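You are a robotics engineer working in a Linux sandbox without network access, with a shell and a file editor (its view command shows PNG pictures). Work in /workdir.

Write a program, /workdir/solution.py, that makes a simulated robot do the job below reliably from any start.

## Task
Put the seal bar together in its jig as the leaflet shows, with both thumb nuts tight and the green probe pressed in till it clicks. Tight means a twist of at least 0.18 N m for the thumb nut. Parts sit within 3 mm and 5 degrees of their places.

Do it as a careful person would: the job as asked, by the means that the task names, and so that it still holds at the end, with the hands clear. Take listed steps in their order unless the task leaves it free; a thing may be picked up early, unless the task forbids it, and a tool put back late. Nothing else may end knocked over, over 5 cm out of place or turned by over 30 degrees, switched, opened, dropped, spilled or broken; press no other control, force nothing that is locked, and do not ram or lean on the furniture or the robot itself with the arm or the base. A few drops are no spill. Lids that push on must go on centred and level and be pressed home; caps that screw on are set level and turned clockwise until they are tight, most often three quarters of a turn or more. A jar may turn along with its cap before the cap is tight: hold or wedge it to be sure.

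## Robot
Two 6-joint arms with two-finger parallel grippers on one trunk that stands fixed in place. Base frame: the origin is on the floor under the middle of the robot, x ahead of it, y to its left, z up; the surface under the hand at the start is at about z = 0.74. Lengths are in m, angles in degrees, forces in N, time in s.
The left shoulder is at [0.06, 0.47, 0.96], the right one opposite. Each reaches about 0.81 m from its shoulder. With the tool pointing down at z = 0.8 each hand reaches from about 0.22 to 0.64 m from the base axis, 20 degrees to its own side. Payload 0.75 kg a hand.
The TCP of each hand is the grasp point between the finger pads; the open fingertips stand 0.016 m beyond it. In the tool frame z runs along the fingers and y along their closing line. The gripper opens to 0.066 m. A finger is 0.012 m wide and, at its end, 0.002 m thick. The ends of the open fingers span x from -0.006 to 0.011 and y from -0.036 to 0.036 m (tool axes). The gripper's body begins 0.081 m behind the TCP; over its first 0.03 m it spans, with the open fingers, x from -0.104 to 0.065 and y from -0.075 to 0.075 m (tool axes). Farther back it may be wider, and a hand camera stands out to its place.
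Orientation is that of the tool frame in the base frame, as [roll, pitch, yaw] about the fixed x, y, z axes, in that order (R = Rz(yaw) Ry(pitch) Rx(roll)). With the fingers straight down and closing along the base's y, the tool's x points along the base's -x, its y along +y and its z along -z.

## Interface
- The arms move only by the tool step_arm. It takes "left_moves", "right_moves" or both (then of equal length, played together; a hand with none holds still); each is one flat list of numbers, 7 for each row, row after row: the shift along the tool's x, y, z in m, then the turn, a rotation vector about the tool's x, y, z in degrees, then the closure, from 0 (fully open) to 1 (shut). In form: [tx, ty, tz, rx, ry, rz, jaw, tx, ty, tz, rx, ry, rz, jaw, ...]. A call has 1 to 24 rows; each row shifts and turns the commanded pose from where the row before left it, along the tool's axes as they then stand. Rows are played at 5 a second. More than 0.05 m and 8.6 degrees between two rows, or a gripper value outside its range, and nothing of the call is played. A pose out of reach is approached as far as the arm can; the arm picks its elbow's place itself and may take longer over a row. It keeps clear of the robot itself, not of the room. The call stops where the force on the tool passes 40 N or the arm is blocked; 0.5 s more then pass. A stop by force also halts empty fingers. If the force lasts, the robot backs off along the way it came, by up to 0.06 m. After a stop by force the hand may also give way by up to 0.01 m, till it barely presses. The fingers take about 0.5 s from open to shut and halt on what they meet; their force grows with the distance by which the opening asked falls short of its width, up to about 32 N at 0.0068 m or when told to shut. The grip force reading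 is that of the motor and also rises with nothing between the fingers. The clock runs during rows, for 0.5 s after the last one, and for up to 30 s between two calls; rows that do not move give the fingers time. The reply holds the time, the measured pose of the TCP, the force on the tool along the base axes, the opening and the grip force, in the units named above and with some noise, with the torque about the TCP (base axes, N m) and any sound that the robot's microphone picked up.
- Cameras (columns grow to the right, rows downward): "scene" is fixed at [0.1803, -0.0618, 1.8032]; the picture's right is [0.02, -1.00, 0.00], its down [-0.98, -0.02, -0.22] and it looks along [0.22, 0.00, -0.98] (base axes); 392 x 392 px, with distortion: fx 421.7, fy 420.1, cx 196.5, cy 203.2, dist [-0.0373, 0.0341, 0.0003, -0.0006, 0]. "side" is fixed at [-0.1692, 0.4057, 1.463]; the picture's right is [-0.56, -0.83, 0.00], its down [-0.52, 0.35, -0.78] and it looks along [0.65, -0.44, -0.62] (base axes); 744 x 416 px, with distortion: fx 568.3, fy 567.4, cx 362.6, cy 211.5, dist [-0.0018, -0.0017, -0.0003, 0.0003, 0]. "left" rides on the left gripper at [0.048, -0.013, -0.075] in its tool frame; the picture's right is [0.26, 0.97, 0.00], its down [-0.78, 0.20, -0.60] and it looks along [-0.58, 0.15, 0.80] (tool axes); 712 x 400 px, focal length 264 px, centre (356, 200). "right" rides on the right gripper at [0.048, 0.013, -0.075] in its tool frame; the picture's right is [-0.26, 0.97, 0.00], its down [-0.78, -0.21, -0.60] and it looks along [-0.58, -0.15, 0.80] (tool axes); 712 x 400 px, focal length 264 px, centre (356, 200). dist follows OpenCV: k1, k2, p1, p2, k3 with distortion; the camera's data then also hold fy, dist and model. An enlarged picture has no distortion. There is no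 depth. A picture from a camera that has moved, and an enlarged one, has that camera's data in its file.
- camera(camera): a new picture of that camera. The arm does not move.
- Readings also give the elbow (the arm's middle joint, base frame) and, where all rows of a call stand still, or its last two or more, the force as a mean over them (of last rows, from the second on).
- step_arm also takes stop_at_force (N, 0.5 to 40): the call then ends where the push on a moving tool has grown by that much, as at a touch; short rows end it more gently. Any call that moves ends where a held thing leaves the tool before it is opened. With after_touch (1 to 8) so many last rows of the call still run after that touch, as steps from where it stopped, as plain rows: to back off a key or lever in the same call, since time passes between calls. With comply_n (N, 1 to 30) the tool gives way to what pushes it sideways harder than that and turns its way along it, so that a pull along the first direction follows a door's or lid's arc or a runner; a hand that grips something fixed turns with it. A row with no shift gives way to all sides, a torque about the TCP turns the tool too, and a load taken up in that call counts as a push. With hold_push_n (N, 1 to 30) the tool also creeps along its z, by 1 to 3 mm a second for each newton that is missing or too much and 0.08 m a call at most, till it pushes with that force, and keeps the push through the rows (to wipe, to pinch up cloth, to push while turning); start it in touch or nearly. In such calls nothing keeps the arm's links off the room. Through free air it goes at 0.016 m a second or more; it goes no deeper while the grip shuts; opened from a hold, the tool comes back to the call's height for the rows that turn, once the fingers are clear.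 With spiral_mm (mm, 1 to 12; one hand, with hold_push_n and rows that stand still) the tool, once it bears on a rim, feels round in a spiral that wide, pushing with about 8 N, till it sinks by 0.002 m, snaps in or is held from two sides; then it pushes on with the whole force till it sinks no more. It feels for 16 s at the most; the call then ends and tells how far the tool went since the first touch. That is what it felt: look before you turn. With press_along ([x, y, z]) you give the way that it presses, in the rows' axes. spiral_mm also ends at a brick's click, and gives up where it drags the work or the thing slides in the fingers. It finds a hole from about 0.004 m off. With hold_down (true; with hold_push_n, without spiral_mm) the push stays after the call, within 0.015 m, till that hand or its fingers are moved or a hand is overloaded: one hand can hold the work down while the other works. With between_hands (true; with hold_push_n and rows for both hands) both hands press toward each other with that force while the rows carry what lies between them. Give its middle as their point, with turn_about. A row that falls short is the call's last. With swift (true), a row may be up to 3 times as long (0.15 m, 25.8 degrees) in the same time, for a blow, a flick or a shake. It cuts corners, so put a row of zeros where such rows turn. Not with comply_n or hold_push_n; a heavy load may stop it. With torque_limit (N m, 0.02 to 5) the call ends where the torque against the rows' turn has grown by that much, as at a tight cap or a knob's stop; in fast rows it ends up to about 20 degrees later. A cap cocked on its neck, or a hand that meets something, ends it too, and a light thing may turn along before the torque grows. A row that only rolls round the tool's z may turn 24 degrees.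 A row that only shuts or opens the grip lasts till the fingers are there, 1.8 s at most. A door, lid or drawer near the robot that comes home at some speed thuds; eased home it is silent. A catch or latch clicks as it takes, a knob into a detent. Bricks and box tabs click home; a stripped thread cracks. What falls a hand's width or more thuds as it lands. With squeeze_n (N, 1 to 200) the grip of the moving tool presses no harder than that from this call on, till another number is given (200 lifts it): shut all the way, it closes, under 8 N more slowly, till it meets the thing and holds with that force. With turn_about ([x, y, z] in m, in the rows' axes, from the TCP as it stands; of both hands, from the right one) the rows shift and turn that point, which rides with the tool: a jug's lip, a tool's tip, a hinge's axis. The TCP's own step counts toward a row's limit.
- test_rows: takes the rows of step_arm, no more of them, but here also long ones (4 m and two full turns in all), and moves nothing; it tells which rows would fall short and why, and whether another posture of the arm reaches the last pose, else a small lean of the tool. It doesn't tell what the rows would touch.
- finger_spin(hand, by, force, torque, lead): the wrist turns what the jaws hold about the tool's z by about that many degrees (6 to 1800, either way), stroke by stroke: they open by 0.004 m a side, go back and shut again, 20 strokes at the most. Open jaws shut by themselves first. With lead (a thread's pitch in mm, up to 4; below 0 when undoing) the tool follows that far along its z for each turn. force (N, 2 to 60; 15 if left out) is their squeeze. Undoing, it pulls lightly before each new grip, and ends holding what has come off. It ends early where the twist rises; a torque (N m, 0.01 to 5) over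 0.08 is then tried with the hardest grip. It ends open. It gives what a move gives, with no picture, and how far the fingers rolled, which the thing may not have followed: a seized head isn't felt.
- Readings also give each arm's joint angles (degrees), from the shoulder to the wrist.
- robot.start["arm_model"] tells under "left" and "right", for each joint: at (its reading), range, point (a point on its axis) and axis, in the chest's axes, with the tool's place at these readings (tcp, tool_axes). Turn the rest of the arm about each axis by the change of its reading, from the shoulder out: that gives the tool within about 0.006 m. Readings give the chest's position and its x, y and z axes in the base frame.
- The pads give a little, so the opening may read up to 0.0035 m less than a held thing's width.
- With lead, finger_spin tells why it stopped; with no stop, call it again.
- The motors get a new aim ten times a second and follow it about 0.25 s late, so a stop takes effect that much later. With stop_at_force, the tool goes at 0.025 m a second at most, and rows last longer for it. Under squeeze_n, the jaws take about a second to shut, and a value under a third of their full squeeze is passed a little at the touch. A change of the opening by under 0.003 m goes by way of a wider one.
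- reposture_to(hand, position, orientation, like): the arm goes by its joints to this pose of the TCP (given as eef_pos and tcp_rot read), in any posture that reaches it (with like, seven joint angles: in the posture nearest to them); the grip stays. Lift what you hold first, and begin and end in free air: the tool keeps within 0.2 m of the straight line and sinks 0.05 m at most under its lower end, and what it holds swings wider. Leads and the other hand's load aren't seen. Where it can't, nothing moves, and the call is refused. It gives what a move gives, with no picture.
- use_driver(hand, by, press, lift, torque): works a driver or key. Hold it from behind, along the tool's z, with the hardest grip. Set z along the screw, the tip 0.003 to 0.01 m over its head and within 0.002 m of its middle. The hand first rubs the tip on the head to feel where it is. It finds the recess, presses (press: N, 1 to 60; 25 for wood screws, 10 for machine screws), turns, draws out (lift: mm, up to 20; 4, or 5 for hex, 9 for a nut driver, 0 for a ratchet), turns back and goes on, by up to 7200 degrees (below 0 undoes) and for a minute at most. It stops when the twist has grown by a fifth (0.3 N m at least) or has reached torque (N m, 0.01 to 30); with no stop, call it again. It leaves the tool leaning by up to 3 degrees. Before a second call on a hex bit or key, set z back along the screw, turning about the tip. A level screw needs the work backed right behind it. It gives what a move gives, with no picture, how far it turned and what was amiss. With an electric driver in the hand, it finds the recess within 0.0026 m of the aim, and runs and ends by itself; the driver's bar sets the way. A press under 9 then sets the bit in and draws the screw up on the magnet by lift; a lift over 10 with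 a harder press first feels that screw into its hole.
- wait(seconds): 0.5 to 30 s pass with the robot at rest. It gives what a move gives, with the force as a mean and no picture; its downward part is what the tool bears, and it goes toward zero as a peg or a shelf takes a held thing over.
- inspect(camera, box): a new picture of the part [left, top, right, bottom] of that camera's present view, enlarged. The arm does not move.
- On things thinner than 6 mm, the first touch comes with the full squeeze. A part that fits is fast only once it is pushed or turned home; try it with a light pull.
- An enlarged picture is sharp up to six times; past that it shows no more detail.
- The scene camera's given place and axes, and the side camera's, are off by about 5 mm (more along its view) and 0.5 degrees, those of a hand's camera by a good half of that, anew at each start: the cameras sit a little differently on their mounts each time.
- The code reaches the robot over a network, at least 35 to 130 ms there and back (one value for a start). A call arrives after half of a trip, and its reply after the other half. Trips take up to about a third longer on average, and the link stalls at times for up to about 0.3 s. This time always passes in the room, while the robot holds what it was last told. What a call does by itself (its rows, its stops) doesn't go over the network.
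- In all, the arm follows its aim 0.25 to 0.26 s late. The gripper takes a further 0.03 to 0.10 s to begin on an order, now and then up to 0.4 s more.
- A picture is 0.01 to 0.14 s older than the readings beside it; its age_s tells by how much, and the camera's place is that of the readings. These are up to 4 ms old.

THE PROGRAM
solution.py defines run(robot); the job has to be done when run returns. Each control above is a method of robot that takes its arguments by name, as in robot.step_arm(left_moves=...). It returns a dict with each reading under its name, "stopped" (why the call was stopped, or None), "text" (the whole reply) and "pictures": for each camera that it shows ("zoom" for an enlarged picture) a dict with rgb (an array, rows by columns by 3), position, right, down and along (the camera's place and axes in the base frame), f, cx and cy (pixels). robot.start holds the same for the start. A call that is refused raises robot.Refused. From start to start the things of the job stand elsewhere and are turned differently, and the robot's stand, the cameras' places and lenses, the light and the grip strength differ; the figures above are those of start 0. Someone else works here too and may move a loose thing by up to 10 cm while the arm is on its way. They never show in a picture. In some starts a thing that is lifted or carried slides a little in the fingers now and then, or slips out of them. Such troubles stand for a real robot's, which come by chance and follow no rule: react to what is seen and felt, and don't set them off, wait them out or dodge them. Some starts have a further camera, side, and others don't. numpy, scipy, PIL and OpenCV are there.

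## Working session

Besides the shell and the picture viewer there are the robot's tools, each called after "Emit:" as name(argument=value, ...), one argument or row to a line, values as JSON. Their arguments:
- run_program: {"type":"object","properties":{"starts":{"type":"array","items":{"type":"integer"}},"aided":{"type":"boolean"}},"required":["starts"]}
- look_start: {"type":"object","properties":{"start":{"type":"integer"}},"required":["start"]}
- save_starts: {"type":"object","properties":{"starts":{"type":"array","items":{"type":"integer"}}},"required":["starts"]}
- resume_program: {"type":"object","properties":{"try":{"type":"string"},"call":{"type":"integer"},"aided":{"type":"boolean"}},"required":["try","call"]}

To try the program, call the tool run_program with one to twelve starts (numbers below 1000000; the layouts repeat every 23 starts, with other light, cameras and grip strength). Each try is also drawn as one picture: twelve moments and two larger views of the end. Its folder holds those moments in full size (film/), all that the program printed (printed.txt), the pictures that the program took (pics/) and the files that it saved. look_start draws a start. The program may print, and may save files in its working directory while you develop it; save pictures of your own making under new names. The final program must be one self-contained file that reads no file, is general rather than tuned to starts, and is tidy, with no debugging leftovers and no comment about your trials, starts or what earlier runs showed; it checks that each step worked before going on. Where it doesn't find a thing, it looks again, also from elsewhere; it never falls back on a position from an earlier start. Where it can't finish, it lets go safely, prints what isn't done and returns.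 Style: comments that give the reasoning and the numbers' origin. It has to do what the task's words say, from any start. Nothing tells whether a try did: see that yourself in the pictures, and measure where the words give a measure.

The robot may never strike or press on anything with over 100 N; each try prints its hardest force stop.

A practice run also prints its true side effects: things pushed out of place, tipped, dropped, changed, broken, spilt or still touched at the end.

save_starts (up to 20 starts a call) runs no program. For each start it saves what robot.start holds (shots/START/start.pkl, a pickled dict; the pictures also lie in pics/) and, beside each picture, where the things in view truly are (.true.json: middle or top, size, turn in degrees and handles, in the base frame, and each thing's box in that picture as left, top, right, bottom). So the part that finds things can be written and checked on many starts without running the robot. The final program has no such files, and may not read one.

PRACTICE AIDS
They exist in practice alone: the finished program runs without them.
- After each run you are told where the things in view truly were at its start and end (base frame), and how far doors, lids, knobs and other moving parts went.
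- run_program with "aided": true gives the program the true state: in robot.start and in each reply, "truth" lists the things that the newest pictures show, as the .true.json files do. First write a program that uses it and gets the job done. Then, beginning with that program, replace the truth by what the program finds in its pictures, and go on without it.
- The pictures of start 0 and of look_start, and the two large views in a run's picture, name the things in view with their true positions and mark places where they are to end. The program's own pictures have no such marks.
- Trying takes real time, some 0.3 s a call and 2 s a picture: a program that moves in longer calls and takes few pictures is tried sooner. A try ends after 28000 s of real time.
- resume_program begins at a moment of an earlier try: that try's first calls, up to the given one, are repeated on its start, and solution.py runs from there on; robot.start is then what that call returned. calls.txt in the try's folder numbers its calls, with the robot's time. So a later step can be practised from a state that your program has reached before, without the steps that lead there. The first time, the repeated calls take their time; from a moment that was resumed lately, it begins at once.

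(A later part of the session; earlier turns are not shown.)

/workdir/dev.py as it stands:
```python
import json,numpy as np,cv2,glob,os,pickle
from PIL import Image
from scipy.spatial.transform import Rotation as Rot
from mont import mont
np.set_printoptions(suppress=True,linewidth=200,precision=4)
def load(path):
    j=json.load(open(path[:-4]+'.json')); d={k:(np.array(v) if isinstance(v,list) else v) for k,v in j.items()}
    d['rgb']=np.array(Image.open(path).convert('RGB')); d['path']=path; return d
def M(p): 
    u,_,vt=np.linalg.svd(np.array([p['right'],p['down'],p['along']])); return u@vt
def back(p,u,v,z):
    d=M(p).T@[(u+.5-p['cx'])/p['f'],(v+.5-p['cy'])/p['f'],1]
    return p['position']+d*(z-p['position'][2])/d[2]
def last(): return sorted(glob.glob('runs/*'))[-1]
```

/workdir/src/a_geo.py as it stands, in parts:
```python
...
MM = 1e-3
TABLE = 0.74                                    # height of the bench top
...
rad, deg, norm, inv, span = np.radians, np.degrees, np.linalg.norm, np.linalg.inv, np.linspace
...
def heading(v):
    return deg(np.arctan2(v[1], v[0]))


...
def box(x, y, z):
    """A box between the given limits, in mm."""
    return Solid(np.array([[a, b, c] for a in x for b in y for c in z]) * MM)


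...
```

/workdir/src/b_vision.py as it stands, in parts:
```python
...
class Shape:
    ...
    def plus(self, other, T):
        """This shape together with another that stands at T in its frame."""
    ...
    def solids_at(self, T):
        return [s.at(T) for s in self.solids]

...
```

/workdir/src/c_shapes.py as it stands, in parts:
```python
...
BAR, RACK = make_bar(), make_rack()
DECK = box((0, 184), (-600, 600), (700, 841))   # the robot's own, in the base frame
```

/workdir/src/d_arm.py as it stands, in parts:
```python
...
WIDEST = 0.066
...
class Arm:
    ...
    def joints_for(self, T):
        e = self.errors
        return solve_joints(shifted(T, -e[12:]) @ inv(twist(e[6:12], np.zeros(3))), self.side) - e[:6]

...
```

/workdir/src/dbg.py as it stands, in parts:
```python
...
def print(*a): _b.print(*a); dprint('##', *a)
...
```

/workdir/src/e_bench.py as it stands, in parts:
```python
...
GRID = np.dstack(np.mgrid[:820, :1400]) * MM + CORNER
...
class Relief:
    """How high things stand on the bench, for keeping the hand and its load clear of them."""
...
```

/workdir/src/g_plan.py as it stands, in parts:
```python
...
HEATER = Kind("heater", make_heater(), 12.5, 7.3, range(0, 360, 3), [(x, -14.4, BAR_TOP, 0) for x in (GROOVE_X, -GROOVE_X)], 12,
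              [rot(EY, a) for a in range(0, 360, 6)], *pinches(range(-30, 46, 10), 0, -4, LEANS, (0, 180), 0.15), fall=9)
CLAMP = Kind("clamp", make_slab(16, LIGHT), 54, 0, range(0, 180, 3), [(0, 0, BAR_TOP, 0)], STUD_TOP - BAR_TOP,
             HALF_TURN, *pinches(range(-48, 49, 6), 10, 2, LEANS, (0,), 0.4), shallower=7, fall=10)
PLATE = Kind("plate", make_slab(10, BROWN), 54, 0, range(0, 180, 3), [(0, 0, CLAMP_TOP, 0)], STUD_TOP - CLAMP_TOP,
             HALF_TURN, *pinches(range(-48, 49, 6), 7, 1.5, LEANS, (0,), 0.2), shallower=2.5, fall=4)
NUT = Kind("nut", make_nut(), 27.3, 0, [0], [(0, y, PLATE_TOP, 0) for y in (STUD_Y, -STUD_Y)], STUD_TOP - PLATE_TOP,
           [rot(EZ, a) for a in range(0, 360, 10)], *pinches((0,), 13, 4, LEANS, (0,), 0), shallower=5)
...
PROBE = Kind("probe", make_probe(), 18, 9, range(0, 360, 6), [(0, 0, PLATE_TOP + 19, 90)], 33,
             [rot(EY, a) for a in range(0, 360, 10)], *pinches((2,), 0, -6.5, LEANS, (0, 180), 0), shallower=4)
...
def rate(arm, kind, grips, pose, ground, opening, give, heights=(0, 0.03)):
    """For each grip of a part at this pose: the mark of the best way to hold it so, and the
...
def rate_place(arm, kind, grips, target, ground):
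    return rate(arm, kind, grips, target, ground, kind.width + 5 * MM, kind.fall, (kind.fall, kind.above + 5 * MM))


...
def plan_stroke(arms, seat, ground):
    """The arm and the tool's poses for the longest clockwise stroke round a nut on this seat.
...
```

View /workdir/v/a.png

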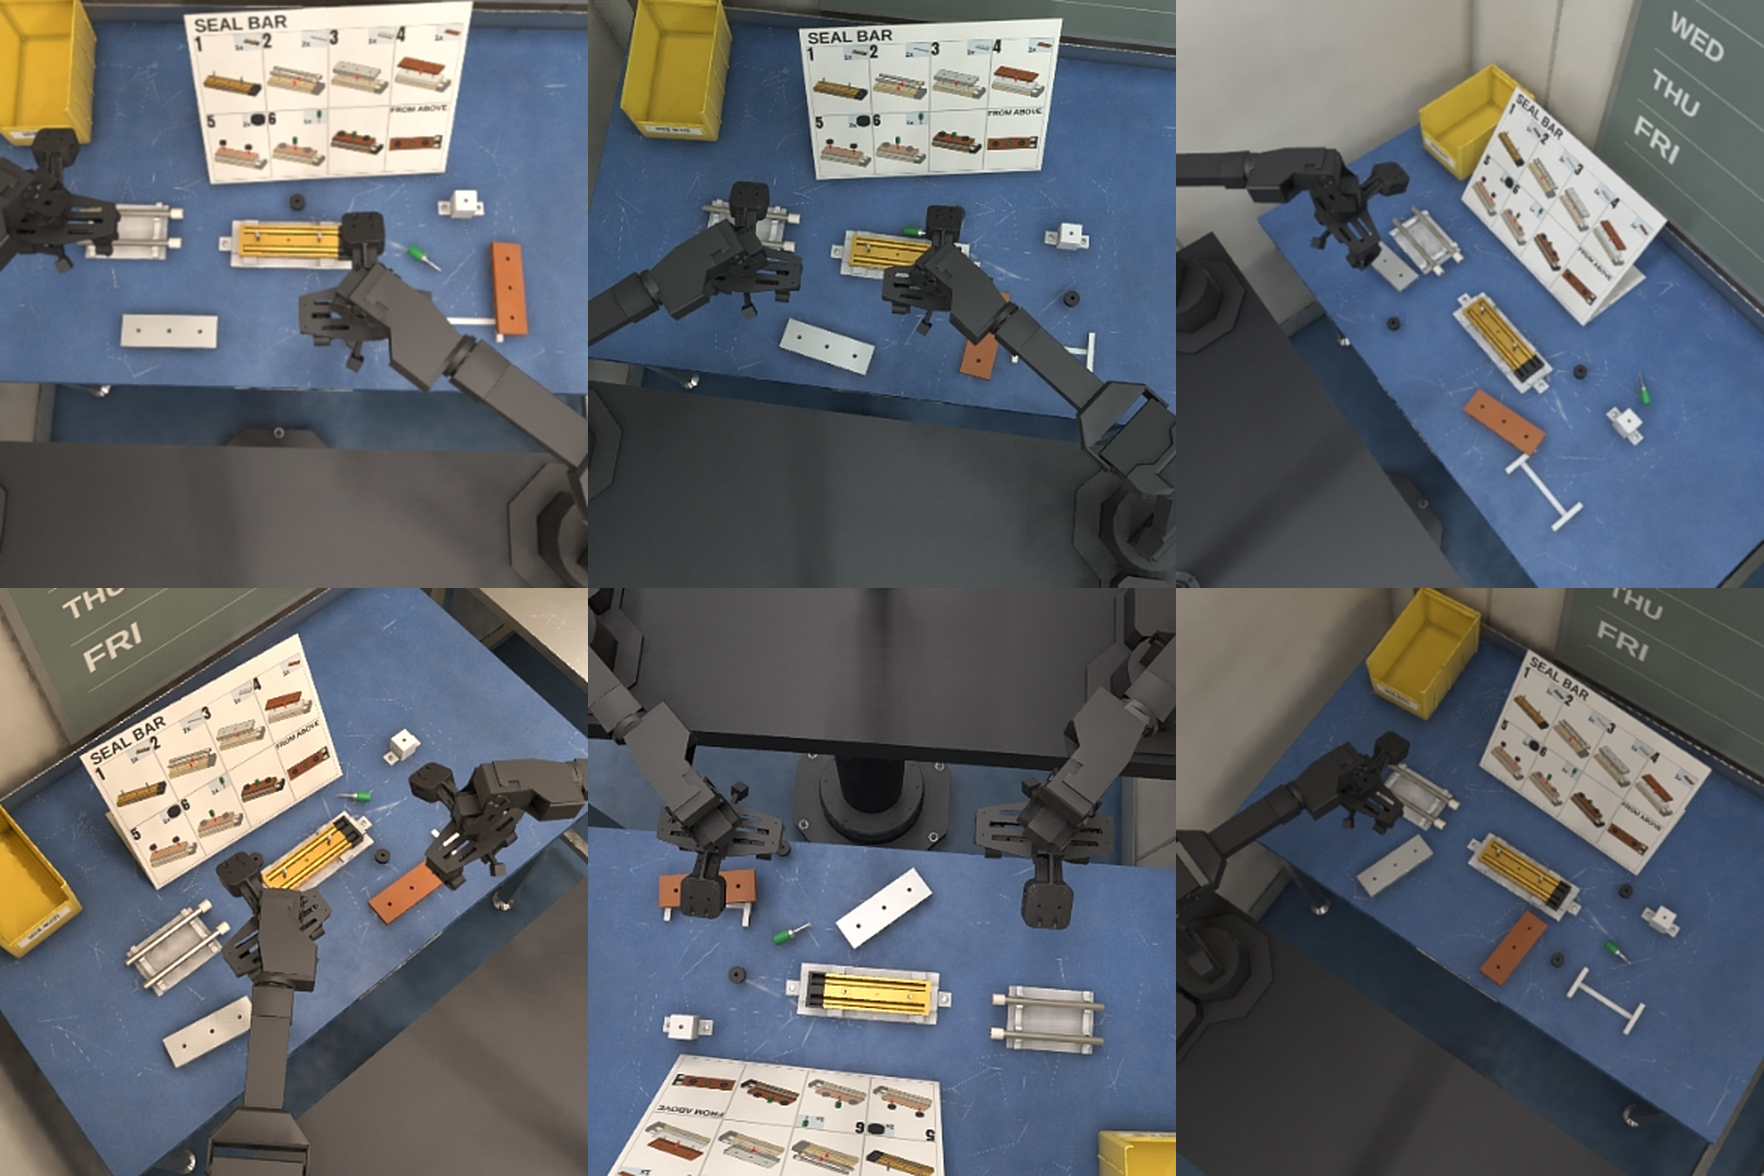

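```bash
cd /workdir && cat > k2.py <<'EOF'
from lib import *
import sys,time
class FakeArm(Arm):
    def __init__(s,name): s.name=name; s.side=1 if name=='right' else -1; s.errors=np.zeros(15)
arms=[FakeArm('left'),FakeArm('right')]
K={x.name:x for x in(HEATER,CLAMP,PLATE,NUT,PROBE)}
def layout(k):
    log,_=pickle.load(open(f'runs/{"011" if k<10 else "012"}_start{k}/log.pkl','rb')); bar=log[4]['fits'][0]['T']
    loose,rack=pickle.load(open(f'v/lay{k}.pkl','rb'))
    base=Relief(np.full(GRID.shape[:2],TABLE,np.float32)).plus([DECK,box((bar[0,3]*1e3+135,900),(bar[1,3]*1e3-210,bar[1,3]*1e3+210),(700,1010))])
    return bar,[(K[n],T) for n,T in loose],rack,base
sol=lambda L:[s for kind,T in L for s in kind.shape.solids_at(T)]
if __name__=='__main__':
  for k in map(int,sys.argv[1:]):
    bar,loose,rack,base=layout(k); print('==',k,bar[:2,3].round(3))
    full=BAR
    for kind in (HEATER,CLAMP,PLATE,NUT):
        for s in kind.seats: full=full.plus(kind.shape,s)
    for item in loose:
        kind,T=item; out=f'{kind.name} rel {((T-bar)[:3,3]*1e3).round()} yaw {heading(T[:3,1]):.0f} tilt {deg(np.arccos(T[2,2])):.0f}'
        for stack in (BAR,full):
            g=base.plus(stack.solids_at(bar)+RACK.solids_at(rack)+sol([l for l in loose if l is not item]))
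            for a in arms:
                m=[rate(a,kind,kind.grips,T,g,min(WIDEST,kind.width+sp*MM),kind.shallower)[0] for sp in (12,6)]
                out+=f' | {a.name[0]} '+'/'.join(str(np.isfinite(x).sum()) for x in m)
        print('  ',out)
EOF
python3 k2.py 0 3 10 11 19
```

```text
== 0 [ 0.526 -0.044]
   heater rel [ -6. 276.  20.] yaw 90 tilt 0 | l 399/399 | r 0/0 | l 398/398 | r 0/0
   heater rel [ 48. 276.  20.] yaw 90 tilt 0 | l 369/371 | r 0/0 | l 369/371 | r 0/0
   clamp rel [-160.  197.   -0.] yaw 90 tilt 0 | l 431/431 | r 124/124 | l 431/431 | r 124/124
   plate rel [ -73. -377.    7.] yaw -179 tilt 15 | l 0/0 | r 322/322 | l 0/0 | r 322/322
   nut rel [ 76. -13.  -0.] yaw 90 tilt 0 | l 0/0 | r 9/9 | l 0/0 | r 0/0
   nut rel [-169. -114.   -0.] yaw 90 tilt 0 | l 10/10 | r 26/26 | l 10/10 | r 26/26
   probe rel [ -12. -222.    9.] yaw 55 tilt 0 | l 0/0 | r 41/41 | l 0/0 | r 41/41
== 3 [ 0.474 -0.054]
   heater rel [ -7. 276.  20.] yaw 90 tilt 0 | l 409/409 | r 0/0 | l 408/408 | r 0/0
   heater rel [ 47. 276.  20.] yaw 90 tilt 0 | l 391/392 | r 0/0 | l 390/391 | r 0/0
   clamp rel [-180.  102.   -0.] yaw -101 tilt 0 | l 431/431 | r 281/281 | l 431/431 | r 281/281
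   plate rel [-118. -172.   -0.] yaw 172 tilt 2 | l 0/0 | r 431/431 | l 0/0 | r 431/431
   nut rel [ 97. -98.  -0.] yaw 90 tilt 0 | l 0/0 | r 11/11 | l 0/0 | r 10/10
   nut rel [ -37. -319.   -0.] yaw 90 tilt 0 | l 0/0 | r 26/26 | l 0/0 | r 26/26
   probe rel [ 53. -19.   9.] yaw 90 tilt 0 | l 0/0 | r 0/0 | l 0/0 | r 0/0
== 10 [0.533 0.073]
   heater rel [ -5. 276.  20.] yaw 90 tilt 0 | l 390/390 | r 0/0 | l 390/390 | r 0/0
   heater rel [ 49. 276.  20.] yaw 90 tilt 0 | l 379/380 | r 0/0 | l 379/380 | r 0/0
   clamp rel [-82. 293.   0.] yaw 96 tilt 0 | l 431/431 | r 0/0 | l 431/431 | r 0/0
   plate rel [-108. -151.    5.] yaw 105 tilt 4 | l 274/274 | r 461/461 | l 274/274 | r 461/461
   nut rel [-156.  156.   -0.] yaw 90 tilt 0 | l 26/26 | r 0/0 | l 26/26 | r 0/0
   nut rel [  79. -167.   -0.] yaw 90 tilt 0 | l 0/0 | r 15/15 | l 0/0 | r 15/15
   probe rel [ 146. -288.    9.] yaw -122 tilt 0 | l 0/0 | r 17/17 | l 0/0 | r 17/17
== 11 [0.52  0.012]
   heater rel [ -6. 276.  20.] yaw 90 tilt 0 | l 381/381 | r 0/0 | l 381/381 | r 0/0
   heater rel [ 48. 277.  20.] yaw 90 tilt 0 | l 368/368 | r 0/0 | l 368/368 | r 0/0
   clamp rel [-140.  321.   -0.] yaw -100 tilt 0 | l 431/431 | r 0/0 | l 431/431 | r 0/0
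   plate rel [-156. -119.   -0.] yaw -92 tilt 1 | l 262/262 | r 433/433 | l 262/262 | r 433/433
   nut rel [65. 68. -0.] yaw 90 tilt 0 | l 14/14 | r 0/0 | l 0/0 | r 0/0
   nut rel [ -76. -119.    0.] yaw 90 tilt 0 | l 11/11 | r 26/27 | l 10/10 | r 26/27
   probe rel [  42. -174.    9.] yaw -133 tilt 0 | l 0/0 | r 27/27 | l 0/0 | r 27/27
== 19 [0.582 0.06 ]
   heater rel [ -4. 277.  20.] yaw 90 tilt 0 | l 404/404 | r 0/0 | l 403/403 | r 0/0
   heater rel [ 50. 276.  20.] yaw 90 tilt 0 | l 374/375 | r 0/0 | l 374/375 | r 0/0
   clamp rel [-143.    1.   -0.] yaw 130 tilt 0 | l 170/170 | r 0/0 | l 170/170 | r 0/0
   plate rel [-154. -295.   10.] yaw 98 tilt 2 | l 0/0 | r 450/450 | l 0/0 | r 450/450
   nut rel [ -15. -231.    0.] yaw 90 tilt 0 | l 0/0 | r 26/26 | l 0/0 | r 26/26
   nut rel [-234. -177.   -0.] yaw 90 tilt 0 | l 17/17 | r 26/26 | l 17/17 | r 26/26
   probe rel [ -82. -163.    9.] yaw -60 tilt 0 | l 2/2 | r 47/47 | l 2/2 | r 47/47
```

```bash
cd /workdir && cat > k3.py <<'EOF'
from k2 import *
bar,loose,rack,base=layout(19)
stack=BAR
for kind in (HEATER,CLAMP,PLATE,NUT,PROBE):
    for s in kind.seats:
        g=base.plus(stack.solids_at(bar)+RACK.solids_at(rack))
        for a in arms:
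            m,t=rate_place(a,kind,kind.grips,bar@s,g); k=np.argmax(m-kind.costs)
            print(kind.name,a.name,np.isfinite(m).sum(),round(m[k],1),deg(a.joints_for(t[k])).round(),((t[k]-bar@s)[:3,3]*1e3).round(),round(deg(np.arccos(-t[k][2,2]))))
        stack=stack.plus(kind.shape,s)
        if kind is NUT:
            a,tools=plan_stroke(arms,bar@s,g); print('    stroke',a.name,len(tools)*4)
EOF
python3 k3.py; python3 - <<'EOF'
import json,glob
for k in range(20):
    t=json.load(open(glob.glob(f'/workdir/shots/{k}/pics/*scene.true.json')[0]))
    t=t if isinstance(t,list) else t.get('things',t)
    print(k,[x['centre'][:2] for x in t if x['name']=='seal bar'],end='; ')
EOF
```

```text
heater left 130 4.4 [ -33.   61.   49.  -28.   41. -101.] [-4.  8. 20.] 36
heater right 0 -inf [ 51.  84.  11. -40. 127. -51.] [ -0. -17.   9.] 56
heater left 198 8.6 [-33.  62.  46. -30.  53.  74.] [-1.  8. 18.] 32
heater right 24 -1.9 [ 43.  67.  37.  14.  38. -62.] [-5. -8. 20.] 39
clamp left 154 13.1 [-27.  67.  40. -46.  59. -96.] [ 0.  7. 17.] 44
clamp right 0 -inf [ 51.  83.  11. -40. 127. -51.] [ -0. -40.  15.] 56
plate left 181 14.1 [-27.  65.  42. -46.  60. -97.] [ 0.  9. 16.] 44
plate right 0 -inf [ 52.  82.  11. -41. 128. -52.] [ -0. -37.  15.] 56
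nut left 24 18.7 [-32.  54.  53.  -7.  54.  21.] [-2.  2. 21.] 20
nut right 0 -inf [ 55.  81.  11. -39. 131. -49.] [ 0.  6. 17.] 56
    stroke left 132
nut left 15 18.0 [-42.  57.  55.   2.  29.  -3.] [-4.  4. 19.] 40
nut right 14 16.8 [43. 60. 49. -4. 32.  6.] [-4. -3. 19.] 40
    stroke left 76
probe left 22 18.7 [-27.  53.  74. -91.  37. 115.] [-3.  9.  7.] 62
probe right 14 14.8 [ 50.  64.  48. -57.  21.  67.] [-8. -5.  8.] 58
0 [[0.525, -0.05]]; 1 [[0.575, 0.0]]; 2 [[0.475, 0.1]]; 3 [[0.475, -0.05]]; 4 [[0.525, -0.05]]; 5 [[0.575, -0.05]]; 6 [[0.425, 0.05]]; 7 [[0.525, -0.05]]; 8 [[0.575, 0.0]]; 9 [[0.525, -0.05]]; 10 [[0.525, 0.05]]; 11 [[0.525, 0.0]]; 12 [[0.525, 0.05]]; 13 [[0.525, 0.0]]; 14 [[0.525, 0.0]]; 15 [[0.575, 0.1]]; 16 [[0.475, 0.05]]; 17 [[0.525, -0.05]]; 18 [[0.525, 0.05]]; 19 [[0.575, 0.05]]; 
```

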